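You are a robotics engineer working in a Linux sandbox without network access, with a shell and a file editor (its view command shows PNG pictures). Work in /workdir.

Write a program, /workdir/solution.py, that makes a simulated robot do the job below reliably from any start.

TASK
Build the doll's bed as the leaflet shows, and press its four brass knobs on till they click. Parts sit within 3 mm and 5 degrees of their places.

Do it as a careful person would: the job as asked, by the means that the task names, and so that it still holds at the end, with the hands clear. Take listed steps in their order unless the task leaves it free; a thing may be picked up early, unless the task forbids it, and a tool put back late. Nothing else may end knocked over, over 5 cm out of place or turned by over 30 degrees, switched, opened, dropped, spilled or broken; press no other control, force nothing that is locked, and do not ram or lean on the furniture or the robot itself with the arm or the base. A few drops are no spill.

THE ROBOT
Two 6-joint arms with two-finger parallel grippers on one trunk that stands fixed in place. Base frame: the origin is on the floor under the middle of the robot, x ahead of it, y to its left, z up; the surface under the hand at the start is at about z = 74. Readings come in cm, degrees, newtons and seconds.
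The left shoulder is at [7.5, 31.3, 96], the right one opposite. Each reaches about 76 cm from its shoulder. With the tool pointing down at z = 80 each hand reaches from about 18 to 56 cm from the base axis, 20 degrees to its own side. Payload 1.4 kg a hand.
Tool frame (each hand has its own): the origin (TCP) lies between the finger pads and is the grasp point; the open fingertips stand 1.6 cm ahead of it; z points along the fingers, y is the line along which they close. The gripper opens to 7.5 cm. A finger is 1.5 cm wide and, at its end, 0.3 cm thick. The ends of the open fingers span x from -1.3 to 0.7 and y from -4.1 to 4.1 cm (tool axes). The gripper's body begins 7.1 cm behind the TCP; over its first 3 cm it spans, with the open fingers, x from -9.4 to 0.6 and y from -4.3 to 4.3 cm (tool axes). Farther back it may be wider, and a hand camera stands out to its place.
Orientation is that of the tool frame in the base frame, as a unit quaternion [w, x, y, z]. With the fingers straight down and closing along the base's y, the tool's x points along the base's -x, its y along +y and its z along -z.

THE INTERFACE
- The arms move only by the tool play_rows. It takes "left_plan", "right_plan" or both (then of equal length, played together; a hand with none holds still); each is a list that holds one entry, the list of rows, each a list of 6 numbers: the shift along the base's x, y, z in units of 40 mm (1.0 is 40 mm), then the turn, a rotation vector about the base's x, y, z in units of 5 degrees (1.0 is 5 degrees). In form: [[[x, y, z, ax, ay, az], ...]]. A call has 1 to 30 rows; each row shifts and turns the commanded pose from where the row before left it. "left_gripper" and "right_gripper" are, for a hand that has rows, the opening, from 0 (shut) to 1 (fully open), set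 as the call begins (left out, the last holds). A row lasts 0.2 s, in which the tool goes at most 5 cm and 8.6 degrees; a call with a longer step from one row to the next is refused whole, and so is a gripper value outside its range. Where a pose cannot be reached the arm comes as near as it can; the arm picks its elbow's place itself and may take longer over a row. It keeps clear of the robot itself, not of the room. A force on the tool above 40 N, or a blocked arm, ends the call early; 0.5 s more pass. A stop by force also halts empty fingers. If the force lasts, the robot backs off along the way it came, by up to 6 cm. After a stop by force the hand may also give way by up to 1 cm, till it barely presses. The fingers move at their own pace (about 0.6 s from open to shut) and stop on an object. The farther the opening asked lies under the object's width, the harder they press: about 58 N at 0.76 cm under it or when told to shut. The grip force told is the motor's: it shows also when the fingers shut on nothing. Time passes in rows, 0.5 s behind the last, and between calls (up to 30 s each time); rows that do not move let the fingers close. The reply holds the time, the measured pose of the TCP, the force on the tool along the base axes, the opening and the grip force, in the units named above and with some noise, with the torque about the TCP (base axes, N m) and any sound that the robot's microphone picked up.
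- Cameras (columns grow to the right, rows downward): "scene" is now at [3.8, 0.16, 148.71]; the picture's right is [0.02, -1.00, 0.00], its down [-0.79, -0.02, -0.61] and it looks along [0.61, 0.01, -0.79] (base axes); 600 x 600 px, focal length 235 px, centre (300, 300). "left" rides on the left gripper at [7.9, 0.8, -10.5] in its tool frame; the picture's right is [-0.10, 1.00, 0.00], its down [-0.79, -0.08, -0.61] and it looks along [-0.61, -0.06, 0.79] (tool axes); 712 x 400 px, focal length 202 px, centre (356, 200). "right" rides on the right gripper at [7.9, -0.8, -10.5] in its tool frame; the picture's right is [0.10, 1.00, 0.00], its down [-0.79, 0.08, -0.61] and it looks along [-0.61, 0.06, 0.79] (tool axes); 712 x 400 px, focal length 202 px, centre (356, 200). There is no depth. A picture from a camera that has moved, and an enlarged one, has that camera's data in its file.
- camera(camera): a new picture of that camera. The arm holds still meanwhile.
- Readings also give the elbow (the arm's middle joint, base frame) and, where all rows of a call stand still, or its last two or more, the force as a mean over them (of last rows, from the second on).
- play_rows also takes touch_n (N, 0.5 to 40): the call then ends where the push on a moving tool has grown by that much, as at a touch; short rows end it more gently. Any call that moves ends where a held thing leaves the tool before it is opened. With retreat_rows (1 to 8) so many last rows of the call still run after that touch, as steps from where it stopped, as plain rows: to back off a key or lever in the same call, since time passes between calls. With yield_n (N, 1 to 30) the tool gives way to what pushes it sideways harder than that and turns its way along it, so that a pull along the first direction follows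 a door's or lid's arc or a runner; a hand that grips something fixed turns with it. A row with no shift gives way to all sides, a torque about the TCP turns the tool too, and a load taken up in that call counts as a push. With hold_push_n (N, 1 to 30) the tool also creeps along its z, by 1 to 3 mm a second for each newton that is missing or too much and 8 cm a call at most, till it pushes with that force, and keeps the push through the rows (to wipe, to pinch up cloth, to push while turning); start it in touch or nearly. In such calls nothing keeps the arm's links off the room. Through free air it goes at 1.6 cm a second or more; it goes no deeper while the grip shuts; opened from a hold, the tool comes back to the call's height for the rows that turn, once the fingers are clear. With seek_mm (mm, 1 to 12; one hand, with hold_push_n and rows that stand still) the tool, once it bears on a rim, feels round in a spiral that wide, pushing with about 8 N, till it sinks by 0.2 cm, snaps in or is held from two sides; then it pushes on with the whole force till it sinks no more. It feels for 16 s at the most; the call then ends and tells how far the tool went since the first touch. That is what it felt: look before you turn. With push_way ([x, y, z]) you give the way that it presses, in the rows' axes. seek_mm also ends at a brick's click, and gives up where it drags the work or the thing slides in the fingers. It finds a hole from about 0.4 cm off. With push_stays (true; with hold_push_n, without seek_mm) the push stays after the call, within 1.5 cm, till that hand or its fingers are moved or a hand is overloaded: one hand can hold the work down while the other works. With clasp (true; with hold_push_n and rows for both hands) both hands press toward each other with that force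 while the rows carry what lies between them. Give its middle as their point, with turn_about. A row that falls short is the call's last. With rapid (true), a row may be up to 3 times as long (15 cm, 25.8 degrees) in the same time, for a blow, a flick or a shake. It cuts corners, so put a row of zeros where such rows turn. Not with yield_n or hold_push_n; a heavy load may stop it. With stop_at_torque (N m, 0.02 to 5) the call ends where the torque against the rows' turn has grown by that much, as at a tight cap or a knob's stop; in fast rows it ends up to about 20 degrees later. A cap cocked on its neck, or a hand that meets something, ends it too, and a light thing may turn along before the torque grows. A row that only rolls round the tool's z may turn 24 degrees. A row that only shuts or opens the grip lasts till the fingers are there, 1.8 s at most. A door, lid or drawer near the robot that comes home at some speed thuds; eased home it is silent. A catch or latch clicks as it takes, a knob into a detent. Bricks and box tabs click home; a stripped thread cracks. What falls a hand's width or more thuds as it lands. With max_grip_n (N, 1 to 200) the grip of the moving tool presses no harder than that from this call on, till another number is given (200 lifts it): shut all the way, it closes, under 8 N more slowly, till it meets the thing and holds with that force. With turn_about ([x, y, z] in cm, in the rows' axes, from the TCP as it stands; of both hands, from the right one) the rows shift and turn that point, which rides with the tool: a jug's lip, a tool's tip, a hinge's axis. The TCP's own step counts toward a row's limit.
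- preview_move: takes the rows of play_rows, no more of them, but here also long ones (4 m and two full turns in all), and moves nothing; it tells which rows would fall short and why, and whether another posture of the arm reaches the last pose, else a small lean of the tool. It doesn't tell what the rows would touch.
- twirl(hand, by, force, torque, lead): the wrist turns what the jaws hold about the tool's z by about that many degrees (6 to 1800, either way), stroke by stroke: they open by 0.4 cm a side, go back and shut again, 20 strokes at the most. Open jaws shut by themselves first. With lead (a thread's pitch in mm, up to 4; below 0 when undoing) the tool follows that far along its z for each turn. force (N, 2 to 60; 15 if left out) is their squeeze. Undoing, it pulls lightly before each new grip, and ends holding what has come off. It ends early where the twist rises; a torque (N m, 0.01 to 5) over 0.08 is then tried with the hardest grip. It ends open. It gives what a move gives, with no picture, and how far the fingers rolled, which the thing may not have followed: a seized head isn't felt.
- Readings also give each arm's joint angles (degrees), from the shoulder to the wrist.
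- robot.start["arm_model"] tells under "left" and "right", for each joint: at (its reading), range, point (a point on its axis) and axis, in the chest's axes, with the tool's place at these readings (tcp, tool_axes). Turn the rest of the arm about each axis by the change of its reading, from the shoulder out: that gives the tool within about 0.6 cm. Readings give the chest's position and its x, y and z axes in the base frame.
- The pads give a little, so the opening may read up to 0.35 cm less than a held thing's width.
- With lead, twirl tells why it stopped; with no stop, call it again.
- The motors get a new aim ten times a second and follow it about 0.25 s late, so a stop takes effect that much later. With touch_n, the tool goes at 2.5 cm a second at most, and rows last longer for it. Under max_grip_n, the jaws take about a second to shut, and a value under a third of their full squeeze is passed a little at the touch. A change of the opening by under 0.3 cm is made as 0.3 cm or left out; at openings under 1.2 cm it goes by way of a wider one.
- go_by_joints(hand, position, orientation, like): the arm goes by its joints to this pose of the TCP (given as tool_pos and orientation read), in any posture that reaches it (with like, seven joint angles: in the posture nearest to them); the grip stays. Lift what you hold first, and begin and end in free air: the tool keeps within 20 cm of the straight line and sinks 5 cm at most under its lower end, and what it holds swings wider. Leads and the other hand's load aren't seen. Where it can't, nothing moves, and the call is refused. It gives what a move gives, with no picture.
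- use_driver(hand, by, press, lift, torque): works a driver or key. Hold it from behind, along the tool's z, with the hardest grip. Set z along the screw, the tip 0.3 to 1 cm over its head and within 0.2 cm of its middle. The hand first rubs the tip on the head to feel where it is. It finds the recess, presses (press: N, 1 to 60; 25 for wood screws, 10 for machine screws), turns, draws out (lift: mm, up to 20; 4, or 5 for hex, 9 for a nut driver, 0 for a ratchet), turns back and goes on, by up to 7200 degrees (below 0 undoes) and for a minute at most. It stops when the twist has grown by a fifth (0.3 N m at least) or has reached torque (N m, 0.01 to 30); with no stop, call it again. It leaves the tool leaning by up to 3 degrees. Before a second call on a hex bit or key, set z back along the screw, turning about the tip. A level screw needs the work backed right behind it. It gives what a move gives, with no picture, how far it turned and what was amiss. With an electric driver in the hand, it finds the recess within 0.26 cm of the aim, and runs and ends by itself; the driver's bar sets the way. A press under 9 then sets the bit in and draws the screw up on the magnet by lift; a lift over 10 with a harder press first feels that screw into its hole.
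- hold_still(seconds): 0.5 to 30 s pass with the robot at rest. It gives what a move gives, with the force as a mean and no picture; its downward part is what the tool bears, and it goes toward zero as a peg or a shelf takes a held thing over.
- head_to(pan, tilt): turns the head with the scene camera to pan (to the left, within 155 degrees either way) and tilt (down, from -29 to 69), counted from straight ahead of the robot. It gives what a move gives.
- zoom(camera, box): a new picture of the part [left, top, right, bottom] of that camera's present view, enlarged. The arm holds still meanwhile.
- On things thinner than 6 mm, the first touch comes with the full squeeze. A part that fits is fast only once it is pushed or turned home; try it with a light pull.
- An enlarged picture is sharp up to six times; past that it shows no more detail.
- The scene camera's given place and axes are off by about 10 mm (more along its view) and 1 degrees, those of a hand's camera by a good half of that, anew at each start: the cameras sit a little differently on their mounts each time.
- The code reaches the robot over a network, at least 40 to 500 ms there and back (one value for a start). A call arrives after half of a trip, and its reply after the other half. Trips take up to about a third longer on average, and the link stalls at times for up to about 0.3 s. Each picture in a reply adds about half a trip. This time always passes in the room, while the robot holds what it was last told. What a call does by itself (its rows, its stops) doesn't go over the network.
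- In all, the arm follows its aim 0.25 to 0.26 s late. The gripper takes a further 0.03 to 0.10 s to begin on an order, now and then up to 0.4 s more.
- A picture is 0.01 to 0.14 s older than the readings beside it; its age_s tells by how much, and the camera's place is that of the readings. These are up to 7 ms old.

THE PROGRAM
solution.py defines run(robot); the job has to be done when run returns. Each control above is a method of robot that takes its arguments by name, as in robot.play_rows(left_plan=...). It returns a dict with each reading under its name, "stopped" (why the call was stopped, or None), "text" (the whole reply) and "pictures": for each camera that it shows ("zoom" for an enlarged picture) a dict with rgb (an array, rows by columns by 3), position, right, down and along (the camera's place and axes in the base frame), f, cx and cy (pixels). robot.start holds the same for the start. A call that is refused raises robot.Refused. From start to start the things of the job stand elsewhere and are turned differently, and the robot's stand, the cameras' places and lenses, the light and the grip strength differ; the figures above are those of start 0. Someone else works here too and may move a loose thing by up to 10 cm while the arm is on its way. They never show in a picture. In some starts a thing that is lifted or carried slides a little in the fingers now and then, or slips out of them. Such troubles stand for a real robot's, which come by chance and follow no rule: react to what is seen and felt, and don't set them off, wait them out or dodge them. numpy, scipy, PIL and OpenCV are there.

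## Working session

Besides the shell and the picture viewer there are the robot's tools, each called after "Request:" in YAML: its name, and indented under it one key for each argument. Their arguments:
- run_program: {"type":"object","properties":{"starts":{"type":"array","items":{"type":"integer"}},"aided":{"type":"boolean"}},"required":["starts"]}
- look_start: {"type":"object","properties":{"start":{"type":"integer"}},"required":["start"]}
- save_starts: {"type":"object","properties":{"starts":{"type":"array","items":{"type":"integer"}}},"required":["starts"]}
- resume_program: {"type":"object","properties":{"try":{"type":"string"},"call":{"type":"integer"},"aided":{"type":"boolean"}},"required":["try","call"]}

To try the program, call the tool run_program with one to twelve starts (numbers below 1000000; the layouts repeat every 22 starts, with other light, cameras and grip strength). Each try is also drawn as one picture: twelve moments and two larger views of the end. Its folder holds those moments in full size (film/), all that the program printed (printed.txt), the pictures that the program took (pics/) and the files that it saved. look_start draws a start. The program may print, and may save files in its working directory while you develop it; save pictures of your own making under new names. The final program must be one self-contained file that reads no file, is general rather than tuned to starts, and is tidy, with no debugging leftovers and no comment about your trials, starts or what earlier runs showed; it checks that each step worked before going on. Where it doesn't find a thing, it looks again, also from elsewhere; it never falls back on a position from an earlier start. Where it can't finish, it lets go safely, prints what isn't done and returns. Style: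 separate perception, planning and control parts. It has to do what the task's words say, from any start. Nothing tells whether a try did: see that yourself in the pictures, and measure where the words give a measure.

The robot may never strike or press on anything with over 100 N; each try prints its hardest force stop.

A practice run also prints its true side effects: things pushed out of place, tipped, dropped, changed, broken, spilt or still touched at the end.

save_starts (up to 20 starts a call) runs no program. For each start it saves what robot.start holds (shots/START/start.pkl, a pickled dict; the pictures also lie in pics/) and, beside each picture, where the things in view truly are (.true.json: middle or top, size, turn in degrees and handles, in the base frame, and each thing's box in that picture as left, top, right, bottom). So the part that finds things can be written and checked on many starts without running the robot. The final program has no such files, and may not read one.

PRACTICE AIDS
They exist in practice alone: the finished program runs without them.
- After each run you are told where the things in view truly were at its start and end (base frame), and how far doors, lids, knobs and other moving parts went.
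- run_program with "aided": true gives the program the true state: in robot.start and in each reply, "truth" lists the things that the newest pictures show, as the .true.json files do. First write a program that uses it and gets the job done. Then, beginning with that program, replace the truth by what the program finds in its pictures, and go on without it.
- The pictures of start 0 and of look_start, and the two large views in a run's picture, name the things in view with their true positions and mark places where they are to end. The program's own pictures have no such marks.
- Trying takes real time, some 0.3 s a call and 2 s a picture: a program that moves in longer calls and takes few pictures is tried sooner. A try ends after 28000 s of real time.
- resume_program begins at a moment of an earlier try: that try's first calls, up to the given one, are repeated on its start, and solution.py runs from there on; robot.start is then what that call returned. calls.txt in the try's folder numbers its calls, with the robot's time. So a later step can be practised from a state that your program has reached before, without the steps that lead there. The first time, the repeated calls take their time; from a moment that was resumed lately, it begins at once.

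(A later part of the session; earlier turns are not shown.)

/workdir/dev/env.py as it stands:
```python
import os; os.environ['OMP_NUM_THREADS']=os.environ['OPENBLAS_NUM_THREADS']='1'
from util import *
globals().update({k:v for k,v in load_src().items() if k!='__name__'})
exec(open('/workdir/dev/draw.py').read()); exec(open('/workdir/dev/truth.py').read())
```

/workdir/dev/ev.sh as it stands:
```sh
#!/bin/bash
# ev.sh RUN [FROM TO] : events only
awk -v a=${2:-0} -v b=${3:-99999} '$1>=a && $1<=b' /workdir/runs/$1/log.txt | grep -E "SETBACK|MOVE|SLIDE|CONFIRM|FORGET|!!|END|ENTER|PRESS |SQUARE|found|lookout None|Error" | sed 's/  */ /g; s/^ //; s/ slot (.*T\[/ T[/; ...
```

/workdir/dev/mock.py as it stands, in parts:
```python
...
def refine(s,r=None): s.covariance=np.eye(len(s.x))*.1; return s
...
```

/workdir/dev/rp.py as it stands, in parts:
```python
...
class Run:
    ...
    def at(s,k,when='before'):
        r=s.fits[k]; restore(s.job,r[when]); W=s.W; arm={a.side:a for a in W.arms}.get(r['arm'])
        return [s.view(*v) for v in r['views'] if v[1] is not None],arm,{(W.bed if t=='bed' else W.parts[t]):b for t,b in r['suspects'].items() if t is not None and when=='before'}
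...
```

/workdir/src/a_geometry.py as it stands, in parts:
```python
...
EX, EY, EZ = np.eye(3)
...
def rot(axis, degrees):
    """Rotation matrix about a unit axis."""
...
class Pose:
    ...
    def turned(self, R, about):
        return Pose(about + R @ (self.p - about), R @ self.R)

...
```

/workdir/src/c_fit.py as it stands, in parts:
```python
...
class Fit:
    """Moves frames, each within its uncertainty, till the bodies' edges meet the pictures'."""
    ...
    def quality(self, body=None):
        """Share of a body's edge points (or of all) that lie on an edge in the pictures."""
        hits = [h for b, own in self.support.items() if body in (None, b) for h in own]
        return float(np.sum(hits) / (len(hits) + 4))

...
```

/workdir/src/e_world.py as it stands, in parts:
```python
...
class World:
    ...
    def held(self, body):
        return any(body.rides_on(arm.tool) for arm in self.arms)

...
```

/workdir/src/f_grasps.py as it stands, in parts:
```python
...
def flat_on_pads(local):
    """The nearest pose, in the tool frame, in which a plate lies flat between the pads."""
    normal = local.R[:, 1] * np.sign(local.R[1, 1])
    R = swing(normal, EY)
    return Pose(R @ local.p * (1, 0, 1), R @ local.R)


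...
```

```bash
cd /workdir; n=$(grep -n "MOVE tall panel" runs/046_start145/log.txt | head -1 | cut -d: -f1); tail -n +$n runs/046_start145/log.txt | grep -E "FIT|study off|dip|ENTER|SETBACK|lookout|MOVE|grip" | cut -c1-200 | sed 's/| tool.*| T(/T(/; s/  */ /g; s/ T(.*//' | head -130; cat src/c_fit.py
```

```text
 604 761.7 MOVE tall panel (48.61,-45.57,75.50 y178.8 t0.0) -> tall panel (41.77,1.99,82.35 y-0.7 t0.0) right cost 1.2 rough False lean 42
 608 774.0 FIT#103 v1 q0.76 | tool 0.09,0.2 0.1s
 610 777.4 grip 0.00 -> 0.51
 612 784.8 lookout [ 11.27 -34.48 138.43 43.42 54.88 1.72]
 614 788.1 FIT#104 v1 q0.77 | tool 0.18,0.1 0.2s
 618 788.1 FIT#105 v4 q0.85 | bed 0.05,0.0 | tall panel 0.24,1.7 q0.85/457 (41.76,1.94,95.38 y-2.0 t0.7)
 618 788.1 study off [-0.08 -0.12 3.83 -0.07 0.31 4.01] 
 623 792.0 FIT#106 v4 q0.83 | bed 0.03,0.2 | tall panel 0.30,0.8 q0.77/471 (41.82,1.42,92.07 y1.8 t0.8)
 623 792.0 study off [ 0.01 -0.11 0.51 0.02 -0.72 0.7 ] 
 631 798.9 FIT#107 v4 q0.83 | bed 0.05,0.2 | tall panel 0.09,1.0 q0.71/469 (41.98,1.80,91.90 y-0.9 t1.4)
 631 798.9 study off [ 0.15 -0.1 0.35 0.15 0.03 0.53] 
 636 802.3 FIT#108 v4 q0.83 | bed 0.04,0.2 | tall panel 0.06,1.0 q0.72/473 (41.88,1.90,91.89 y-0.3 t1.5)
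 636 802.3 study off [0.07 0.08 0.32 0.07 0.07 0.53] 
 640 810.0 dip 0.13
 644 810.0 FIT#109 v4 q0.83 | bed 0.05,0.2 | tall panel 0.10,0.9 q0.71/469 (41.89,1.82,91.21 y-0.7 t1.4)
 644 810.0 study off [ 0.06 -0.02 -0.43 0.06 0.04 -0.08] 
 645 813.5 dip 0.09
 649 813.5 FIT#110 v4 q0.86 | bed 0.04,0.2 | tall panel 0.37,1.9 q0.86/473 (41.59,2.12,91.95 y-2.2 t1.6)
 649 813.5 study off [-0.24 0.05 0.31 -0.23 0.55 0.66] 
 649 813.5 ENTER False
 661 825.1 FIT#111 v4 q0.84 | bed 0.04,0.3 | tall panel 0.44,0.7 q0.75/476 (42.22,1.52,91.89 y1.5 t1.0)
 661 825.1 study off [ 0.4 -0.03 0.42 0.41 -0.51 0.44] 
 668 830.7 FIT#112 v4 q0.83 | bed 0.06,0.3 | tall panel 0.10,0.9 q0.73/474 (41.83,1.88,91.85 y-0.9 t1.3)
 668 830.7 study off [0.02 0. 0.29 0.03 0.13 0.49] 
 674 835.4 FIT#113 v4 q0.84 | bed 0.05,0.2 | tall panel 0.09,0.9 q0.72/477 (41.76,1.87,91.86 y-0.3 t1.4)
 674 835.4 study off [-0.06 0.07 0.27 -0.06 0.06 0.53] 
 678 843.3 dip 0.17
 682 843.3 FIT#114 v4 q0.84 | bed 0.05,0.2 | tall panel 0.08,0.9 q0.72/469 (41.80,1.90,91.19 y-0.4 t1.5)
 682 843.3 study off [-0.04 0.07 -0.47 -0.03 0.1 -0.06] 
 683 846.9 dip 0.14
 687 846.9 FIT#115 v4 q0.84 | bed 0.06,0.3 | tall panel 0.08,0.8 q0.76/361 (41.83,1.96,91.95 y-0.2 t1.3)
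 687 846.9 study off [0.02 0.17 0.36 0.03 0.12 0.61] 
 687 846.9 ENTER False
 696 855.0 FIT#116 v4 q0.83 | bed 0.05,0.2 | tall panel 0.07,1.0 q0.70/474 (41.84,1.90,91.82 y-0.6 t0.6)
 696 855.0 study off [0.01 0.05 0.31 0.01 0.13 0.41] 
 701 858.2 FIT#117 v4 q0.83 | bed 0.05,0.2 | tall panel 0.27,0.3 q0.72/355 (41.89,1.66,91.84 y-0.4 t1.1)
 701 858.2 study off [ 0.08 -0.16 0.32 0.08 -0.16 0.45] 
 706 861.3 FIT#118 v4 q0.83 | bed 0.04,0.2 | tall panel 0.11,0.7 q0.77/362 (41.78,2.01,91.85 y-0.5 t0.7)
 706 861.3 study off [-0.03 0.17 0.32 -0.03 0.21 0.46] 
 711 864.7 FIT#119 v4 q0.85 | bed 0.04,0.2 | tall panel 0.43,2.0 q0.87/421 (41.39,2.20,93.81 y-2.5 t0.9)
 716 867.5 FIT#120 v4 q0.85 | bed 0.06,0.3 | tall panel 0.15,1.9 q0.85/466 (41.43,2.21,93.83 y-2.4 t0.7)
 716 867.5 study off [-0.42 0.12 2.28 -0.4 0.67 2.46] 
 721 870.9 FIT#121 v4 q0.83 | bed 0.04,0.3 | tall panel 0.30,0.9 q0.73/476 (41.90,1.25,91.97 y1.2 t0.7)
 721 870.9 study off [ 0.07 -0.34 0.43 0.08 -0.77 0.58] 
 735 884.8 FIT#122 v4 q0.84 | bed 0.05,0.2 | tall panel 0.07,1.0 q0.72/467 (41.84,1.87,91.98 y-0.1 t1.8)
 735 884.8 study off [0.02 0.08 0.4 0.02 0.01 0.64] 
 739 892.5 dip 0.15
 743 892.5 FIT#123 v4 q0.83 | bed 0.03,0.2 | tall panel 0.09,1.0 q0.71/472 (41.85,1.82,91.20 y-0.4 t1.9)
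 743 892.5 study off [ 0.02 -0. -0.49 0.03 0.02 -0.03] 
 744 895.9 dip 0.20
 748 895.9 FIT#124 v4 q0.84 | bed 0.05,0.2 | tall panel 0.11,0.7 q0.71/456 (41.93,1.88,92.05 y-0.0 t1.5)
 748 895.9 study off [0.11 0.1 0.47 0.11 0.01 0.7 ] 
 748 895.9 ENTER False
 754 900.2 FIT#125 v4 q0.83 | bed 0.02,0.2 | tall panel 0.08,1.0 q0.72/475 (41.90,1.87,91.89 y-0.7 t1.0)
 754 900.2 study off [0.09 0.01 0.38 0.09 0.1 0.48] 
 759 903.5 FIT#126 v4 q0.83 | bed 0.03,0.2 | tall panel 0.08,1.3 q0.71/476 (41.82,1.97,91.88 y0.5 t0.7)
 759 903.5 study off [0. 0.27 0.38 0. 0.06 0.45] 
 765 908.1 FIT#127 v4 q0.82 | bed 0.06,0.2 | tall panel 0.17,2.3 q0.69/473 (41.75,1.94,91.85 y-0.9 t2.2)
 765 908.1 study off [-0.07 0.05 0.29 -0.07 0.21 0.49] 
 770 911.3 FIT#128 v4 q0.83 | bed 0.05,0.2 | tall panel 0.20,0.9 q0.75/471 (41.87,1.57,91.84 y-0.2 t0.4)
 770 911.3 study off [ 0.04 -0.22 0.34 0.04 -0.25 0.43] 
 775 914.7 FIT#129 v4 q0.83 | bed 0.05,0.2 | tall panel 0.07,0.7 q0.72/417 (41.75,1.48,93.74 y-0.1 t0.7)
 780 917.5 FIT#130 v4 q0.83 | bed 0.06,0.3 | tall panel 0.11,1.3 q0.72/470 (41.68,1.66,93.74 y0.2 t0.6)
 780 917.5 study off [-0.16 -0.05 2.24 -0.16 -0.18 2.32] 
 785 921.1 FIT#131 v4 q0.83 | bed 0.05,0.2 | tall panel 0.08,0.9 q0.75/472 (41.76,1.38,92.59 y-1.3 t0.2)
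 785 921.1 study off [-0.06 -0.56 1.12 -0.06 -0.28 1.15] 
 794 929.0 FIT#132 v4 q0.83 | bed 0.05,0.2 | tall panel 0.15,1.0 q0.73/473 (41.83,1.73,91.90 y0.5 t1.6)
 794 929.0 study off [ 0.02 0.04 0.29 0.02 -0.17 0.58] 
 802 935.6 FIT#133 v4 q0.83 | bed 0.07,0.2 | tall panel 0.07,1.0 q0.72/469 (41.85,1.95,91.81 y-1.2 t1.0)
 802 935.6 study off [0.05 0.02 0.22 0.05 0.26 0.48] 
 807 939.1 FIT#134 v4 q0.83 | bed 0.06,0.2 | tall panel 0.04,0.2 q0.72/417 (41.77,2.01,93.57 y-0.8 t1.3)
 807 939.1 SETBACK the tall panel doesn't go in
 809 949.9 lookout [-43.42 31.37 52.99 54.52 17.71 77.18]
 811 955.9 FIT#135 v1 q0.81 | tool 0.18,0.2 0.2s
 815 955.9 FIT#136 v4 q0.87 | bed 0.11,0.3 | tall panel 0.44,1.8 q0.90/522 (47.32,-45.37,79.32 y-2.3 t1.6)
 815 955.9 study off [-1.15 0.14 1.41 -1.14 0.71 1.82] 
 820 959.5 FIT#137 v4 q0.86 | bed 0.03,0.1 | tall panel 0.12,1.7 q0.89/544 (48.36,-45.71,78.64 y-0.3 t0.4)
 820 959.5 study off [-0.1 0.07 0.89 -0.1 0.09 0.98] 
 833 972.0 FIT#138 v4 q0.86 | bed 0.03,0.1 | tall panel 0.12,1.8 q0.88/511 (48.54,-46.00,78.10 y-0.3 t0.8)
 833 972.0 study off [ 0.08 -0.22 0.34 0.08 -0.2 0.46] 
 840 977.5 FIT#139 v4 q0.86 | bed 0.03,0.1 | tall panel 0.11,1.8 q0.89/521 (48.70,-45.77,78.15 y0.1 t0.2)
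 840 977.5 study off [ 0.23 0.07 0.44 0.23 -0.02 0.47] 
 845 980.8 FIT#140 v4 q0.86 | bed 0.04,0.1 | tall panel 0.04,0.1 q0.87/491 (48.93,-45.88,80.12 y0.1 t0.5)
 845 980.8 SETBACK the tall panel doesn't go back in its holder
 847 989.8 lookout [-43.63 31.06 53.79 54.02 17.61 77.09]
 849 995.9 FIT#141 v1 q0.81 | tool 0.06,0.1 0.2s
 854 996.9 FIT#142 v4 q0.86 | bed 0.06,0.2 | tall panel 0.11,1.8 q0.87/535 (48.37,-46.04,79.75 y-0.4 t0.2)
 854 996.9 study off [-0.09 -0.27 2.01 -0.09 -0.22 2.08] 
 859 1000.2 FIT#143 v4 q0.86 | bed 0.02,0.1 | tall panel 0.12,1.8 q0.89/532 (48.08,-45.57,78.53 y-0.4 t0.7)
 859 1000.2 study off [-0.38 0.2 0.76 -0.38 0.24 0.9 ] 
 872 1012.6 FIT#144 v4 q0.86 | bed 0.04,0.1 | tall panel 0.12,1.8 q0.88/505 (48.52,-45.98,78.01 y-0.3 t0.2)
 872 1012.6 study off [ 0.05 -0.2 0.29 0.05 -0.18 0.33] 
 879 1018.1 FIT#145 v4 q0.87 | bed 0.03,0.1 | tall panel 0.12,1.8 q0.89/507 (48.60,-45.78,78.05 y0.0 t0.2)
 879 1018.1 study off [ 0.14 0.04 0.35 0.14 -0.02 0.35] 
 885 1022.4 FIT#146 v4 q0.87 | bed 0.04,0.1 | tall panel 0.12,1.8 q0.88/513 (48.57,-45.93,78.05 y-0.2 t0.1)
 885 1022.4 study off [ 0.1 -0.13 0.34 0.1 -0.13 0.36] 
 892 1027.8 FIT#147 v4 q0.87 | bed 0.04,0.1 | tall panel 0.11,1.8 q0.89/509 (48.60,-45.93,78.08 y-0.2 t0.1)
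 892 1027.8 study off [ 0.14 -0.13 0.38 0.14 -0.13 0.38] 
 896 1035.1 dip 0.43
 900 1035.1 FIT#148 v4 q0.87 | bed 0.04,0.1 | tall panel 0.12,1.8 q0.89/500 (48.57,-45.88,77.75 y-0.2 t0.3)
 900 1035.1 study off [ 0.11 -0.08 0.02 0.11 -0.09 0.08] 
 901 1038.2 dip -0.07
 905 1038.2 FIT#149 v4 q0.87 | bed 0.03,0.1 | tall panel 0.12,1.8 q0.89/506 (48.64,-45.93,77.92 y-0.2 t0.1)
 905 1038.2 study off [ 0.17 -0.13 0.21 0.17 -0.14 0.23] 
 905 1038.2 ENTER False
 910 1041.3 FIT#150 v4 q0.87 | bed 0.03,0.1 | tall panel 0.12,1.8 q0.89/510 (48.53,-45.83,78.06 y-0.1 t0.3)
 910 1041.3 study off [ 0.07 -0.01 0.34 0.07 -0.05 0.38] 
 914 1048.8 dip 0.38
 918 1048.8 FIT#151 v4 q0.87 | bed 0.05,0.1 | tall panel 0.13,1.8 q0.89/503 (48.44,-45.78,77.71 y-0.1 t0.7)
 918 1048.8 study off [-0.02 0.03 -0.06 -0.02 -0. 0.09] 
 919 1052.2 dip 0.17
 923 1052.2 FIT#152 v4 q0.87 | bed 0.03,0.1 | tall panel 0.12,1.8 q0.89/521 (48.62,-45.88,78.19 y-0.1 t0.1)
 923 1052.2 study off [ 0.16 -0.07 0.49 0.16 -0.09 0.5 ] 
 923 1052.2 ENTER False
 927 1059.6 dip 0.41
 931 1059.6 FIT#153 v4 q0.86 | bed 0.05,0.1 | tall panel 0.13,1.8 q0.88/507 (48.48,-45.80,77.73 y-0.1 t0.7)
 931 1059.6 study off [ 0.02 0.01 -0.05 0.02 -0.02 0.1 ] 
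 932 1062.9 dip 0.13
 936 1062.9 FIT#154 v4 q0.87 | bed 0.02,0.1 | tall panel 0.12,1.8 q0.89/521 (48.65,-45.90,78.16 y-0.1 t0.1)
 936 1062.9 study off [ 0.19 -0.09 0.46 0.19 -0.11 0.46] 
 936 1062.9 ENTER False
 940 1070.5 dip 0.39
 944 1070.5 FIT#155 v4 q0.87 | bed 0.05,0.1 | tall panel 0.13,1.8 q0.89/497 (48.54,-45.83,77.74 y-0.1 t0.6)
 944 1070.5 study off [ 0.07 -0.01 -0.03 0.07 -0.05 0.11] 
 945 1073.8 dip -0.01
 949 1073.8 FIT#156 v4 q0.87 | bed 0.02,0.1 | tall panel 0.13,1.8 q0.89/517 (48.64,-45.88,77.98 y-0.1 t0.3)
 949 1073.8 study off [ 0.18 -0.07 0.25 0.18 -0.1 0.32] 
 949 1073.8 ENTER False
 954 1077.0 FIT#157 v4 q0.86 | bed 0.04,0.1 | tall panel 0.06,0.1 q0.88/480 (48.90,-46.00,80.13 y-0.1 t0.2)
 954 1077.0 SETBACK the tall panel doesn't go back in its holder


# ======================================================================================
# Perception: fitting models to the edges in pictures
# ======================================================================================

class View:
    """A picture with the frame of its camera (x right, y down, z along)."""

    BINS = 8
    BLOOM = 0.7  # pixels by which the bright side of an edge grows, for its slope in the log picture

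    def __init__(self, picture, camera):
        self.rgb = np.ascontiguousarray(picture["rgb"])
        self.camera = camera
        self.f = float(picture["f"])
        self.centre = np.array([picture["cx"], picture["cy"]], float) - 0.5
        self.size = np.array(self.rgb.shape[1::-1])
        self.log = np.log(self.rgb.astype(np.float32) + 24)
        self.smooth = cv2.GaussianBlur(self.log, (0, 0), 0.9)
        self._edge_maps, self._blurred = {}, {}

    def project(self, points):
        """Pixels and depths of points."""
        local = self.camera.pose.inv(points)
        depth = local[..., 2]
        return self.centre + self.f * local[..., :2] / np.maximum(depth, 0.1)[..., None], depth

    def shows(self, points, border=2):
        pixels, depth = self.project(points)
        return (depth > 1) & np.all((pixels > border) & (pixels < self.size - 1 - border), -1)

    def rays(self, pixels):
        flat = (np.asarray(pixels, float) - self.centre) / self.f
        return np.concatenate([flat, np.ones_like(flat[..., :1])], -1) @ self.camera.pose.R.T

    def on_level(self, pixels, z):
        rays, eye = self.rays(pixels), self.camera.pose.p
        return eye + rays * ((z - eye[2]) / rays[..., 2:])

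    def blurred(self, sigma):
        if sigma not in self._blurred:
            self._blurred[sigma] = cv2.GaussianBlur(self.log, (0, 0), sigma)
        return self._blurred[sigma]

    def outside(self, bodies):
        """The bodies, less the camera's own housing."""
        return [b for b in bodies if not (b.solid is CAMERA_MOUNT and b.parent is self.camera.parent)]

    def cover(self, bodies):
        """Mask of the pixels that these bodies take up."""
        mask = np.zeros(self.rgb.shape[:2], np.uint8)
        for body in self.outside(bodies):
            for low, high in body.solid.bulk:
                corners = body.pose(box(*np.c_[low, high].ravel()))
                depth = self.project(corners)[1] - 1
                a, b = np.nonzero((depth[:, None] > 0) & (depth <= 0))
                cuts = corners[a] + (corners[b] - corners[a]) * (depth[a] / (depth[a] - depth[b]))[:, None]
                if depth.max() > 0:
                    pixels = self.project(np.vstack([corners[depth > 0], cuts]))[0]
                    cv2.fillConvexPoly(mask, cv2.convexHull(pixels.astype(np.int32)), 1)
        return mask

    def edge_map(self, shrink):
        """Edge strength for each direction of the normal, in a shrunken picture."""
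        if shrink not in self._edge_maps:
            small = cv2.resize(self.smooth, None, fx=1 / shrink, fy=1 / shrink,
                               interpolation=cv2.INTER_AREA)
            gx, gy = (cv2.Sobel(small, cv2.CV_32F, a, 1 - a, scale=1 / 8) for a in (1, 0))
            total = np.ones((1, 3), np.float32)
            xx, yy, xy = (cv2.transform(a * b, total) for a, b in ((gx, gx), (gy, gy), (gx, gy)))
            power = np.sqrt(xx + yy) + 1e-6
            strength = power / (power + 0.09)
            c, s = (xx - yy) / power ** 2, 2 * xy / power ** 2
            maps = []
            for angle in np.arange(self.BINS) * 2 * np.pi / self.BINS:
                match = np.maximum(c * np.float32(np.cos(angle)) + s * np.float32(np.sin(angle)), 0)
                maps.append(np.pad(cv2.GaussianBlur(strength * match ** 2, (0, 0), 0.8), 1))
            self._edge_maps[shrink] = np.array(maps)
        return self._edge_maps[shrink]

    def edges_across(self, pixels, normals, reach, grain, keep=4):
        """Offsets and strengths of the clearest edges along each normal, blind to detail finer than `grain`."""
        step = max(1.0, reach / 14, grain)
        along = np.arange(-np.ceil(reach / step) - 2, np.ceil(reach / step) + 3) * step
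        tangents = normals[:, ::-1] * (1, -1)
        image = self.smooth if step < 1.5 else self.blurred(round(step) * 0.6)
        profile = 0
        for side in (-2.0, 0.0, 2.0):
            grid = (pixels + side * tangents)[:, None] + along[:, None] * normals[:, None]
            profile = profile + cv2.remap(image, grid.astype(np.float32), None, cv2.INTER_LINEAR,
                                          borderMode=cv2.BORDER_REPLICATE) / 3
        rise = (profile[:, 2:] - profile[:, :-2]) / 2
        slope = np.linalg.norm(rise, axis=2)
        before, here, after = slope[:, :-2], slope[:, 1:-1], slope[:, 2:]
        peaks = np.where((here >= before) & (here > after), here, 0)
        fine = 0.5 * (before - after) / np.minimum(before - 2 * here + after, -1e-9)
        best = np.argsort(-peaks, axis=1)[:, :keep]
        bloom = self.BLOOM * rise[:, 1:-1].mean(2)
        offsets = np.take_along_axis(along[2:-2] + step * (np.clip(fine, -1, 1) + bloom), best, 1)
        peaks = np.take_along_axis(peaks, best, 1) ** 2
        return offsets, peaks / (peaks + 0.05 ** 2)


class Outline:
    """Points on the edges of one body that one view shows."""

    def __init__(self, view, body, others, spacing):
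        self.view, self.body = view, body
        solid, pose, eye = body.solid, body.pose, view.camera.pose.p
        sight = pose.inv(eye) - solid.points
        face_a, face_b = (np.sum(sight * n, 1) > 0 for n in (solid.normals_a, solid.normals_b))
        index = np.flatnonzero((face_a ^ face_b) | (solid.sharp & face_a))
        index = index[view.shows(pose(solid.points[index]), 3)]
        self.points, self.tangents, self.lines = (a[index] for a in (solid.points, solid.tangents, solid.lines))
        pixels, normals, length = self.image()
        direction = np.round(np.arctan2(normals[:, 1], normals[:, 0]) / np.pi * 6) % 6
        cell = np.floor(pixels / spacing)
        key = ((cell[:, 0] * 1000 + cell[:, 1]) * 6 + direction) * 64 + self.lines % 64
        index = np.unique(key, return_index=True)[1]
        index = index[length[index] > 0.2]
        for other in others:
            if len(index):
                into = other.pose.inv
                grow = -0.015 if other is body else other.solid.veil
                index = index[~other.solid.hides((into @ pose)(self.points[index]), into(eye), grow)]
        self.points, self.tangents, self.lines = (a[index] for a in (self.points, self.tangents, self.lines))

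    def image(self):
        """Pixels, unit normals in the picture, and foreshortening of the edge points."""
        pose = self.body.pose
        pixels, depth = self.view.project(pose(self.points))
        way = self.view.project(pose(self.points + 0.01 * self.tangents))[0] - pixels
        length = np.linalg.norm(way, axis=1) * depth / (0.01 * self.view.f)
        return pixels, unit(way)[:, ::-1] * (1, -1), length

    def motion(self, free):
        """Pixel motion of each point for a unit step of each unknown."""
        points, camera = self.body.pose(self.points), self.view.camera.pose
        local = camera.inv(points)
        columns = []
        for frame, basis in free.items():
            sign = self.body.rides_on(frame) - self.view.camera.rides_on(frame)
            axes = np.eye(3) if frame.parent is None else frame.parent.pose.R
            shift, turn = (axes @ basis[:3]).T, (axes @ basis[3:]).T
            columns.append(sign * (shift + cross(turn[None], (points - frame.pose.p)[:, None])))
        move = np.concatenate(columns, 1) @ camera.R
        flat = local[:, None, :2] / local[:, None, 2:]
        return (move[..., :2] - flat * move[..., 2:]) * (self.view.f / local[:, 2, None, None])


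def freedom(shift, turn):
    """Independent uncertainties of a pose: cm along, and degrees about, its parent's axes."""
    basis = np.diag(np.r_[np.broadcast_to(shift, 3), np.radians(np.broadcast_to(turn, 3))])
    return basis[:, basis.any(0)]


def on_table(shift, turn):
    return freedom((shift, shift, 0), (0, 0, turn))


class Fit:
    """Moves frames, each within its uncertainty, till the bodies' edges meet the pictures'."""

    POINT_ERROR, LINE_ERROR = 0.6, 0.3  # pixels
    MODEL_ERROR, MISMATCH, GRAIN = 0.02, 0.035, 0.035  # cm

    def __init__(self, views, bodies, free, screens=(), spacing=9):
        self.views, self.bodies, self.free, self.spacing = views, list(bodies), free, spacing
        self.screens = self.bodies + [s for s in screens if s not in self.bodies]
        self.start = {frame: frame.local for frame in free}
        ends = np.cumsum([basis.shape[1] for basis in free.values()])
        self.slots = {f: slice(e - b.shape[1], e) for (f, b), e in zip(free.items(), ends)}
        self.x = np.zeros(ends[-1])
        self.covariance = np.eye(ends[-1])
        self.support = {}

    def set(self, x):
        self.x = x
        for frame, basis in self.free.items():
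            twist, start = basis @ x[self.slots[frame]], self.start[frame]
            frame.local = Pose(start.p + twist[:3], rot_vec(twist[3:]) @ start.R)

    def search_for(self, frame, bodies, views=None):
        """Coarse search for one of the frames alone, by some of the bodies."""
        frame.local = self.start[frame]
        alone = Fit(views or self.views, bodies, {frame: self.free[frame]}, self.screens, self.spacing)
        alone.search(tries=300 * len(alone.x))
        self.x[self.slots[frame]] = alone.x

    def undo(self):
        self.set(np.zeros_like(self.x))

    def outlines(self, spacing):
        centres = np.array([s.pose(s.solid.centre) for s in self.screens])
        radii = np.array([s.solid.radius + s.solid.veil for s in self.screens])
        found = []
        for view in self.views:
            rays = centres - view.camera.pose.p
            away = np.linalg.norm(rays, axis=1)
            spread = np.where(away > radii, np.arcsin(np.minimum(radii / away, 1)), np.pi)
            frame = unit(view.rays([(0, 0), view.size / 2, view.size]))
            field = np.arccos(frame @ frame[1] - 1e-9).max()
            for i, body in enumerate(self.bodies):
                if np.arccos(unit(rays[i]) @ frame[1] * 0.999999) < field + spread[i]:
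                    apart = np.arccos(unit(rays) @ unit(rays[i]) * 0.999999)
                    before = (apart < spread + spread[i]) & (away - radii < away[i] + radii[i])
                    others = view.outside(self.screens[k] for k in np.flatnonzero(before))
                    found.append(Outline(view, body, others, spacing))
        return [outline for outline in found if len(outline.points) > 2]

    def search(self, tries=2500, most=260):
        """Coarse search for the best overlay within the uncertainties; returns its score."""
        random = np.random.default_rng(0)
        outlines = self.outlines(self.spacing)
        if not outlines:
            return 0.0
        sets = []
        for outline in outlines:
            pixels, normals, _ = outline.image()
            pick = random.permutation(len(pixels))[:max(25, most // len(outlines))]
            angle = np.arctan2(normals[pick, 1], normals[pick, 0])
            bins = np.round(angle / np.pi * View.BINS).astype(int) % View.BINS
            sets.append((outline.view, pixels[pick], bins, outline.motion(self.free)[pick]))
        count = sum(len(pixels) for _, pixels, _, _ in sets)
        spread = sum(np.einsum("nka,nla->kl", m, m) for *_, m in sets) / count
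        power, axes = np.linalg.eigh(spread)
        reach = np.sqrt(np.maximum(power, 1e-9))
        blur = max(1.5, reach.max() / 3.5)
        steps = (random.normal(size=(tries, len(reach))) * 1.2 * reach / np.hypot(reach, blur)) @ axes.T
        while True:
            score = -0.004 * np.sum((self.x + steps) ** 2, 1)
            for view, pixels, bins, motion in sets:
                own = np.sqrt(np.mean(np.sum(motion ** 2, (1, 2))) / reach.dot(reach))
                shrink = int(2 ** np.clip(np.round(np.log2(blur * own / 1.3 + 1e-9)), 0, 4))
                maps = view.edge_map(shrink)
                spots = [np.clip((pixels[:, a] + steps @ motion[..., a].T + 0.5) / shrink + 1,
                                 0, maps.shape[2 - a] - 1).astype(np.int32) for a in (0, 1)]
                score = score + maps[bins, spots[1], spots[0]].sum(1) / count
            order = np.argsort(-score)
            if blur <= 1.5:
                self.set(self.x + steps[order[0]])
                return float(score[order[0]])
            wander = np.minimum(1.0 * blur / reach, 0.8)
            blur = max(1.5, blur / 1.6)
            parents = steps[order[(random.random(tries // 2) ** 2 * tries / 25).astype(int)]]
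            steps = np.vstack([steps[order[:20]],
                               parents + (random.normal(size=parents.shape) * wander) @ axes.T])

    def _blur(self, scale):
        """By how many pixels an edge may miss its model and still count."""
        return np.hypot(0.6, self.MISMATCH * scale)

    def _measure(self, outlines, reach):
        """For all edge points: their motion, the edges near them, their lines, and pixels to the cm."""
        parts, lines = [], 0
        for outline in outlines:
            pixels, normals, _ = outline.image()
            scale = outline.view.f / outline.view.project(outline.body.pose(outline.points))[1]
            own = np.unique(outline.lines, return_inverse=True)[1]
            blur = self._blur(np.median(scale))
            edges = outline.view.edges_across(pixels, normals, max(reach, 2.5 * blur), self.GRAIN * np.median(scale))
            parts.append((np.einsum("nka,na->nk", outline.motion(self.free), normals), *edges, own + lines, scale))
            lines += own.max() + 1
        return [np.concatenate(part) for part in zip(*parts)]

    def _solve(self, rows, offsets, like, lines, scale):
        """The least-squares step and its normal matrix; the points of a line share one error."""
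        share = like.sum(1) + 1e-9
        rows = np.c_[rows, np.sum(like * offsets, 1) / share]
        weight = share / self.POINT_ERROR ** 2
        common = np.hypot(self.LINE_ERROR, self.MODEL_ERROR * scale)
        by_line = sparse.csr_matrix((weight * common, (lines, np.arange(len(lines)))))
        sums = by_line @ rows
        normal = rows.T @ (rows * weight[:, None]) - sums.T @ (sums / (1 + by_line @ common)[:, None])
        pull, normal = normal[:-1, -1] - self.x, normal[:-1, :-1] + np.eye(len(self.x))
        return np.linalg.solve(normal, pull), normal

    def refine(self, reaches=(8, 4)):
        """Least squares on the nearest edges; `support` then tells how well each body fits."""
        self.support = {}
        for reach in reaches:
            outlines = self.outlines(self.spacing)
            if not outlines:
                return self
            rows, offsets, strength, lines, scale = self._measure(outlines, reach)
            step, blur = np.zeros_like(self.x), self._blur(scale)[:, None]
            for width in np.geomspace(reach / 2, reach / 8, 6):
                miss = offsets - (rows @ step)[:, None]
                like = strength * np.exp(-0.5 * miss ** 2 / (width ** 2 + blur ** 2))
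                like /= like.sum(1, keepdims=True) + 0.25
                step, normal = self._solve(rows, offsets, like, lines, scale)
            self.set(self.x + step)
        self.covariance = np.linalg.inv(normal)
        hits = np.split(like.sum(1) / 0.8, np.cumsum([len(o.points) for o in outlines])[:-1])
        for outline, hit in zip(outlines, hits):
            self.support.setdefault(outline.body, []).extend(hit)
        return self

    def refine_best(self, starts, reaches):
        """Refines from each of several starts and keeps the best result; the earlier one wins a near tie."""
        results = []
        for k, x in enumerate(starts):
            self.set(x)
            self.refine(reaches)
            results.append((self.quality() - 0.001 * k, self.x, self.covariance, self.support))
        _, x, self.covariance, self.support = max(results, key=first)
        self.set(x)
        return self

    def spread(self, frame):
        """Covariance of a frame's fitted shift and turn."""
        return self.free[frame] @ self.covariance[self.slots[frame], self.slots[frame]] @ self.free[frame].T

    def quality(self, body=None):
        """Share of a body's edge points (or of all) that lie on an edge in the pictures."""
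        hits = [h for b, own in self.support.items() if body in (None, b) for h in own]
        return float(np.sum(hits) / (len(hits) + 4))

    def seen(self, body):
        return len(self.support.get(body, ()))
```

```bash
cd /workdir; cat dev/state.py | head -70; cat > dev/pan2.py <<'EOF'
from rp import *
import time
r=Run(sys.argv[1]); W=r.W
def desc(l):
    n=l.R[:,1]*np.sign(l.R[1,1]); return f"n({np.degrees(n[0]):5.1f},{np.degrees(n[2]):5.1f}) y{(l.p-l.R@np.zeros(3))@n:5.2f}"
for k in range(int(sys.argv[2]),int(sys.argv[3])):
    V,a,S=r.at(k,'after'); P=[p for p in W.parts if p.family=='panel' and W.held(p)]
    if not P or len(V)<3: continue
    part=P[0]; got=part.local; t=time.time()
    q0=Fit(V,[part],{part:part.doubt*0.01},W.things+W.screens).refine((4,3)).quality()
    flat=flat_on_pads(got); res=[]
    for ax,az in itertools.product((-2,0,2),(-2,0,2)):
        grip=np.array([0,0,0.5])
        part.local=flat.turned(rot(EX,ax)@rot(EZ,az),grip)
        f=Fit(V,[part],{part:part.doubt},W.things+W.screens).refine((7,4,3)); res.append((f.quality(),part.local,ax,az))
    res.sort(key=first,reverse=True)
    print(k,f"got {q0:.2f} {desc(got)} | "+" | ".join(f"{q:.2f} {desc(l)}" for q,l,*_ in res[:3]),f"{time.time()-t:.1f}s")
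EOF
cd dev; python pan2.py 046_start145 105 125; python pan2.py 046_start152 87 104
```

```text
import pickle,time,traceback,os,json,glob
def _P(p): return (p.p.copy(),p.R.copy())
def snap(job):
    W=job.world; tags={id(W.bed):'bed',**{id(a.tool):a.side for a in W.arms},**{id(p):k for k,p in enumerate(W.parts)}}
    def part(p): return dict(kind=p.kind,local=_P(p.local),parent=tags.get(id(p.parent)),doubt=p.doubt)
    idx=lambda p: W.parts.index(p) if p in W.parts else None
    cams={id(W.scene):'scene',**{id(a.camera):a.side for a in W.arms}}
    S=job.planner.slots
    return dict(scene=_P(W.scene.local),board=_P(W.board.local),bed=_P(W.bed.local),felt={cams[id(k)]:v for k,v in W.felt.items()},
        readings={k:v for k,v in W.link.readings.items() if k not in('pictures','arm_model')},clicked=[k for k,s in enumerate(S) if s.part in job.clicked],
        arms=[dict(cam=_P(a.camera.local),x=a.calibration.x.copy(),P=a.calibration.P.copy(),at=a.calibration.looked_at.copy(),aim=a.drive.aim.copy(),adrift=a.drive.adrift,lead=(a.drive.lasting.copy(),a.drive.passing.copy(),a.drive.learnt_at.copy()),
                   load=idx(job.hands[a].load),origin=job.hands[a].origin and _P(job.hands[a].origin),grasp=job.hands[a].grasp and (_P(job.hands[a].grasp.local),job.hands[a].grasp.width)) for a in W.arms],
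        parts=[part(p) for p in W.parts],holder=W.holder and part(W.holder),site=S and _P(S[0].pose@Pose((0,-END_SPACING/2,0))),slots=[idx(s.part) for s in S])
def restore(job,s,readings=True):
    W=job.world; cams={'scene':W.scene,**{a.side:a.camera for a in W.arms}}
    def part(d):
        p=Part(d['kind'],Pose(*d['local'])); p.doubt=d['doubt']; return p
    W.scene.local,W.board.local,W.bed.local=(Pose(*s[k]) for k in('scene','board','bed')); W.felt={cams[k]:v for k,v in s['felt'].items()}
    if readings: W.link.readings={**W.link.readings,**s['readings']}
    W.parts=[part(d) for d in s['parts']]; W.holder=s['holder'] and part(s['holder'])
    tags={'bed':W.bed,None:None,**{a.side:a.tool for a in W.arms},**dict(enumerate(W.parts))}
    for p,d in zip(W.parts,s['parts']): p.parent=tags[d['parent']]
    for a,d in zip(W.arms,s['arms']):
        a.camera.local=Pose(*d['cam']); c=a.calibration; n=len(d['x']); c.x=np.zeros(len(c.SPREAD)); c.P=np.diag(c.SPREAD**2)*.1; c.x[:n]=d['x']; c.P[:n,:n]=d['P']; c.looked_at=d['at'].copy(); a.drive.aim=d['aim']; a.drive.adrift=d.get('adrift',False)
        if isinstance(d['lead'],tuple): a.drive.lasting,a.drive.passing,a.drive.learnt_at=d['lead']
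        h=job.hands[a]; h.taken_at=a.tool.pose; h.origin=d.get('origin') and Pose(*d['origin']); h.load=None if d['load'] is None else W.parts[d['load']]; h.grasp=d['grasp'] and Grasp(Pose(*d['grasp'][0]),d['grasp'][1],0)
    if s['site']:
        job.planner.slots=bed_slots(Pose(*s['site']))
        for sl,k in zip(job.planner.slots,s['slots']):
            if k is not None: sl.part=W.parts[k]; sl.part.slot=sl
        job.clicked={job.planner.slots[k].part for k in s.get("clicked",[])}
    W.update()
class FakeRobot:
    Refused=RuntimeError
    def __init__(s,st): s.start=st
def records(d):
    out=[]
    with open(d+'/rec.pkl','rb') as f:
        while True:
            try: out.append(pickle.load(f))
            except Exception: return out
105 got 0.85 n( -1.5,  0.6) y 0.07 | 0.85 n( -1.6,  0.6) y 0.07 | 0.85 n( -1.6,  0.7) y 0.06 | 0.85 n( -1.6,  0.6) y 0.07 0.4s
106 got 0.77 n( -0.3, -0.7) y-0.23 | 0.84 n( -1.6,  0.6) y 0.07 | 0.84 n( -1.5,  0.7) y 0.07 | 0.84 n( -1.6,  0.7) y 0.07 0.4s
107 got 0.72 n( -0.8, -0.6) y-0.26 | 0.84 n( -1.5,  0.6) y 0.08 | 0.84 n( -1.5,  0.6) y 0.07 | 0.83 n( -1.5,  0.6) y 0.08 0.4s
108 got 0.72 n( -0.5, -0.8) y-0.23 | 0.86 n( -1.6,  0.7) y 0.07 | 0.86 n( -1.6,  0.8) y 0.07 | 0.85 n( -1.5,  0.7) y 0.07 0.4s
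109 got 0.72 n( -0.6, -0.6) y-0.25 | 0.85 n( -1.6,  0.8) y 0.07 | 0.85 n( -1.6,  0.7) y 0.07 | 0.85 n( -1.6,  0.8) y 0.07 0.3s
110 got 0.86 n( -1.6,  0.8) y 0.07 | 0.86 n( -1.6,  0.8) y 0.07 | 0.86 n( -1.7,  0.7) y 0.07 | 0.86 n( -1.6,  0.8) y 0.07 0.4s
111 got 0.75 n(  0.2, -0.4) y-0.20 | 0.84 n( -1.6,  0.8) y 0.08 | 0.84 n( -1.6,  0.8) y 0.08 | 0.84 n( -1.6,  0.8) y 0.08 0.4s
112 got 0.73 n( -0.5, -0.7) y-0.24 | 0.84 n( -1.6,  0.8) y 0.08 | 0.83 n( -1.6,  0.7) y 0.08 | 0.83 n( -1.7,  0.8) y 0.08 0.4s
113 got 0.72 n( -0.5, -0.8) y-0.24 | 0.85 n( -1.6,  0.7) y 0.07 | 0.85 n( -1.6,  0.7) y 0.07 | 0.85 n( -1.6,  0.7) y 0.07 0.4s
114 got 0.72 n( -0.6, -0.7) y-0.24 | 0.85 n( -1.6,  0.7) y 0.08 | 0.85 n( -1.5,  0.7) y 0.07 | 0.84 n( -1.5,  0.7) y 0.07 0.4s
115 got 0.73 n( -0.3, -0.7) y-0.21 | 0.85 n( -1.7,  0.8) y 0.07 | 0.85 n( -1.7,  0.8) y 0.07 | 0.85 n( -1.7,  0.8) y 0.07 0.4s
116 got 0.70 n( -0.7, -0.8) y-0.25 | 0.84 n( -1.5,  0.7) y 0.07 | 0.84 n( -1.5,  0.6) y 0.08 | 0.84 n( -1.5,  0.7) y 0.07 0.3s
117 got 0.67 n(  0.2,  0.1) y-0.23 | 0.85 n( -1.6,  0.7) y 0.07 | 0.85 n( -1.6,  0.7) y 0.07 | 0.85 n( -1.6,  0.7) y 0.07 0.4s
118 got 0.72 n( -0.3, -0.6) y-0.23 | 0.86 n( -1.7,  0.8) y 0.07 | 0.86 n( -1.6,  0.8) y 0.07 | 0.85 n( -1.7,  0.8) y 0.07 0.4s
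119 got 0.87 n( -1.7,  0.8) y 0.06 | 0.87 n( -1.7,  0.8) y 0.06 | 0.86 n( -1.7,  0.8) y 0.06 | 0.86 n( -1.7,  0.8) y 0.07 0.4s
120 got 0.86 n( -1.7,  0.8) y 0.06 | 0.86 n( -1.7,  0.8) y 0.06 | 0.85 n( -1.7,  0.8) y 0.06 | 0.85 n( -1.7,  0.8) y 0.06 0.4s
121 got 0.73 n( -0.7, -0.5) y-0.24 | 0.86 n( -1.6,  0.8) y 0.07 | 0.85 n( -1.6,  0.8) y 0.07 | 0.85 n( -1.6,  0.8) y 0.07 0.4s
122 got 0.72 n( -0.5, -0.9) y-0.25 | 0.84 n( -1.7,  0.8) y 0.07 | 0.84 n( -1.6,  0.8) y 0.07 | 0.84 n( -1.6,  0.8) y 0.07 0.3s
123 got 0.71 n( -0.7, -0.7) y-0.26 | 0.84 n( -1.6,  0.7) y 0.08 | 0.84 n( -1.5,  0.7) y 0.07 | 0.84 n( -1.5,  0.7) y 0.07 0.3s
124 got 0.72 n( -0.2, -0.7) y-0.22 | 0.85 n( -1.7,  0.8) y 0.07 | 0.84 n( -1.6,  0.8) y 0.07 | 0.84 n( -1.7,  0.7) y 0.07 0.4s
87 got 0.87 n( -1.2,  0.5) y 0.07 | 0.87 n( -1.3,  0.5) y 0.07 | 0.87 n( -1.2,  0.5) y 0.06 | 0.87 n( -1.2,  0.5) y 0.07 0.4s
88 got 0.84 n( -1.3,  0.4) y 0.05 | 0.85 n( -1.3,  0.5) y 0.05 | 0.85 n( -1.3,  0.4) y 0.05 | 0.84 n( -1.4,  0.4) y 0.05 0.4s
89 got 0.75 n(  0.1, -1.2) y-0.20 | 0.87 n( -1.1,  0.2) y 0.08 | 0.87 n( -1.1,  0.3) y 0.08 | 0.82 n( -0.0, -1.1) y-0.25 0.4s
90 got 0.58 n( -0.5, -1.4) y-0.12 | 0.87 n( -1.1,  0.2) y 0.08 | 0.86 n( -1.0,  0.2) y 0.08 | 0.86 n( -1.1,  0.2) y 0.07 0.3s
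91 got 0.73 n(  0.2, -1.1) y-0.22 | 0.86 n( -1.1,  0.2) y 0.07 | 0.86 n( -1.1,  0.2) y 0.07 | 0.81 n(  0.1, -1.2) y-0.22 0.3s
92 got 0.76 n( -2.2, -2.1) y-0.44 | 0.88 n( -1.0,  0.2) y 0.08 | 0.88 n( -1.0,  0.2) y 0.08 | 0.64 n( -2.1,  1.2) y-0.07 0.4s
93 got 0.63 n( -1.8, -1.4) y-0.31 | 0.89 n( -1.1,  0.2) y 0.07 | 0.88 n( -1.1,  0.2) y 0.07 | 0.88 n( -1.0,  0.2) y 0.07 0.4s
94 got 0.87 n( -1.0,  0.2) y 0.07 | 0.88 n( -1.1,  0.2) y 0.07 | 0.88 n( -1.1,  0.2) y 0.07 | 0.88 n( -1.0,  0.2) y 0.07 0.4s
95 got 0.75 n( -0.3, -1.4) y-0.21 | 0.87 n( -1.2,  0.3) y 0.05 | 0.87 n( -1.2,  0.3) y 0.05 | 0.85 n( -1.2,  0.4) y 0.05 0.4s
96 got 0.81 n( -1.5, -2.0) y-0.39 | 0.86 n( -1.0,  0.1) y 0.08 | 0.86 n( -1.0,  0.1) y 0.07 | 0.80 n(  0.2, -1.0) y-0.23 0.4s
97 got 0.78 n(  0.0, -1.8) y-0.17 | 0.84 n( -1.2,  0.3) y 0.05 | 0.81 n( -0.3, -1.2) y-0.26 | 0.81 n( -0.3, -1.4) y-0.25 0.3s
98 got 0.75 n(  0.4, -1.6) y-0.17 | 0.86 n( -1.2,  0.2) y 0.06 | 0.86 n( -1.1,  0.3) y 0.06 | 0.86 n( -1.1,  0.3) y 0.06 0.4s
99 got 0.75 n( -0.1, -1.1) y-0.25 | 0.86 n( -1.1,  0.2) y 0.05 | 0.85 n( -1.0,  0.2) y 0.06 | 0.81 n( -0.1, -1.1) y-0.25 0.4s
100 got 0.78 n(  0.5, -1.4) y-0.18 | 0.87 n( -0.9,  0.2) y 0.08 | 0.87 n( -0.9,  0.1) y 0.08 | 0.87 n( -0.9,  0.2) y 0.08 0.4s
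101 got 0.70 n(  0.4, -1.1) y-0.18 | 0.86 n( -1.0,  0.2) y 0.07 | 0.86 n( -1.0,  0.2) y 0.07 | 0.86 n( -1.0,  0.1) y 0.07 0.4s
102 got 0.72 n(  0.7, -1.4) y-0.13 | 0.86 n( -1.0,  0.0) y 0.09 | 0.84 n( -1.0,  0.0) y 0.07 | 0.65 n( -2.3, -2.1) y-0.35 0.4s
103 got 0.70 n(  0.6, -1.9) y-0.15 | 0.86 n( -1.1,  0.2) y 0.06 | 0.85 n( -1.0,  0.2) y 0.07 | 0.79 n(  0.2, -1.1) y-0.21 0.3s
```

```bash
cd /workdir; bash dev/ev.sh 046_start160 0 2000 900 | cut -c1-900 | head -70; grep -E "^ *[0-9]+ .*(site|SITE)" runs/046_start160/log.txt | head; grep 046_ /tmp/dry2.txt | cut -c1-200; cat dev/dry2.py
```

```text
8 found ['tall end(56.5,17.8 y-0.7)', 'short end(52.8,1.0 y45.3)', 'tall panel(48.3,-31.6,75.5 y179.3)', 'short panel(48.3,-26.6,75.5 y-0.7)', 'slat(40.4,40.5 y89.2)', 'slat(46.5,24.4 y7.2)', 'slat(49.4,47.3 y117.9)', 'slat(49.8,48.4,73.8 y118.0 t0.2)', 'slat(56.0,40.3 y89.3)', 'rail(61.1,48.7,74.8 y88.8 t3.2)', 'rail(48.0,29.6 y-0.7)', 'knob(29.5,-33.0,75.1 y38.0 t88.0)', 'knob(31.0,-21.1,75.9 y-92.9 t95.3)', 'knob(34.5,-14.4,76.0 y-0.8 t88.9)', 'knob(48.3,-10.5,76.0 y163.6 t89.0)']
17 MOVE knob (30.7,-20.8,75.9 y-99.6 t95.3) -> park (32.8,-26.4,76.2 y-42.0 t90.0) right cost 6.4 rough True lean 26
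32 MOVE knob (34.6,-14.2,76.0 y2.3 t88.9) -> park (34.9,-37.1,76.2 y-11.7 t90.0) right cost 4.5 lean 29
45 MOVE knob (48.5,-10.5,76.0 y153.3 t89.0) -> park (37.6,-21.1,76.2 y-45.3 t90.0) right cost 7.1 rough True lean 1
58 MOVE tall end (56.5,17.7 y-2.3) -> tall end (41.8,14.5 y-0.7) left cost 1.4 lean 15
89 CONFIRM True tall end (41.8,14.4 y-0.9) slot (41.8,14.5 y-0.7) 
89 MOVE knob (29.5,-33.1,75.1 y37.2 t88.0) -> park (49.6,-36.9,76.2 y-20.8 t90.0) right cost 8.5 lean 23
112 MOVE short end (52.9,1.2 y45.3) -> short end (41.4,-12.5 y-0.9) right cost 1.5 lean 15
145 CONFIRM True short end (41.4,-12.3 y-0.8) slot (41.4,-12.3 y-0.9) 
145 MOVE rail (47.9,29.5 y-0.8) -> far rail (47.4,1.0,79.3 y-90.9) left cost 2.3 lean 30
T 193 CONFIRM False far rail (47.5,1.0,80.0 y-91.1 t3.2) slot (47.4,0.9,79.3 y88.9) [ 0.0 -0.0 -0.0 0.0 -0.0 1.4] 
199 SLIDE (1, 0, 1) [-0.0 -0.4 -0. ] [ 0.0 -0.0 -0.0 0.1 -0. 1.4]
214 CONFIRM True far rail (47.4,0.8,79.4 y89.0 t0.4) slot (47.4,0.8,79.3 y89.0) [ 0.0 0.0 0.0 -0.1 0.0 0.0] 
214 MOVE rail (61.1,48.9,74.8 y88.8 t3.2) -> near rail (35.8,1.0,79.3 y-91.0) left cost 6.1 rough True lean 15
T 250 CONFIRM True near rail (35.7,1.1,79.3 y89.0 t0.2) slot (35.8,1.2,79.3 y88.9) [-0.0 0.0 -0.0 -0.1 0.0 0.0] 
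250 MOVE slat (40.4,40.5 y89.3) -> slat 5 (41.7,10.6,81.2 y-1.3) left cost 0.5 lean 30
T 298 CONFIRM True slat 5 (41.8,10.6,81.1 y-1.1 t0.2) slot (41.8,10.5,81.1 y-1.3) 
298 MOVE slat (46.4,24.3 y8.8) -> slat 1 (41.4,-8.6,81.1 y-1.3) left cost 1.1 lean 30
T 338 CONFIRM True slat 1 (41.5,-8.5,81.1 y-1.1 t0.2) slot (41.4,-8.5,81.1 y-1.3) 
339 SQUARE short end right 0.2
372 CONFIRM True short end (41.3,-12.3 y-1.7) slot (41.1,-12.3 y-1.5) 
372 MOVE slat (55.8,40.2 y89.1) -> slat 4 (41.6,5.9,81.2 y-1.4) left cost 0.9 lean 15
T 413 CONFIRM True slat 4 (41.6,5.9,81.2 y-1.5 t0.5) slot (41.6,5.8,81.1 y-1.5) 
413 MOVE slat (49.4,47.4 y116.9) -> slat 2 (41.4,-3.7,81.1 y-1.5) left cost 2.4 lean 15
T 453 CONFIRM True slat 2 (41.4,-3.5,81.2 y-1.3 t0.4) slot (41.4,-3.6,81.2 y-1.4) 
455 SQUARE short end right 0.2
498 CONFIRM True short end (41.0,-12.3 y-1.6) slot (41.0,-12.2 y-1.8) 
498 MOVE slat (49.4,47.3,73.8 y118.1 t0.2) -> slat 3 (41.4,1.2,81.2 y-1.5) left cost 2.8 lean 15
502 found ['slat(30.0,14.1,74.0 y91.4)']
502 SETBACK the slat isn't where it was
507 FORGET slat (30.0,14.3,74.0 y91.3)
509 found ['slat(30.0,14.2,74.0 y91.2)']
509 SETBACK no slat was within reach
514 FORGET slat (30.0,14.3,74.0 y91.4)
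516 found ['slat(30.0,14.2,74.0 y91.3)']
516 SETBACK no slat was within reach
521 FORGET slat (30.0,14.3,74.0 y91.4)
523 found ['slat(30.0,14.2,74.0 y91.2)']
523 SETBACK no slat was within reach
528 FORGET slat (30.0,14.3,74.0 y91.4)
530 found ['slat(30.0,14.1,74.0 y91.3)']
530 SETBACK no slat was within reach
535 FORGET slat (30.0,14.3,74.0 y91.3)
537 found ['slat(30.0,14.1,74.0 y91.3)']
537 SETBACK no slat was within reach
542 FORGET slat (30.0,14.3,74.0 y91.4)
544 found ['slat(30.0,14.1,74.0 y91.2)']
544 SETBACK no slat was within reach
549 FORGET slat (30.0,14.3,74.0 y91.4)
551 found ['slat(30.0,14.1,74.0 y91.2)']
551 SETBACK no slat was within reach
553 END undone ["the slat 3 isn't in", "the tall panel isn't in"]
  17   34.2 SITE (41.63,1.00,74.90 y-0.7 t0.0)
  58  128.2   SITE (41.63,1.00,74.90 y-0.7 t0.0)
import sys; sys.path.insert(0,'/workdir/dev')
import dry as DR
from rp import *
def world(name):
    r=Run(name); steps=[x for x in r.R if 'state' in x]; restore(r.job,steps[0]['state']); W=r.W
    for a in W.arms:
        a.drive=DR.FD(a.side,r.st); a.drive.q=rest_joints(a)
    W.update()
    for k in W.loose('knob'):
        if on_edge('knob',k.pose,W.board): k.local=grounded(k.pose,W.board,W.scene)
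    return W
DR.true_world=world
for d in sorted(sum((glob.glob('/workdir/runs/'+p) for p in sys.argv[1:]),[])):
    DR.dry(os.path.basename(d)); sys.stdout.flush()
```

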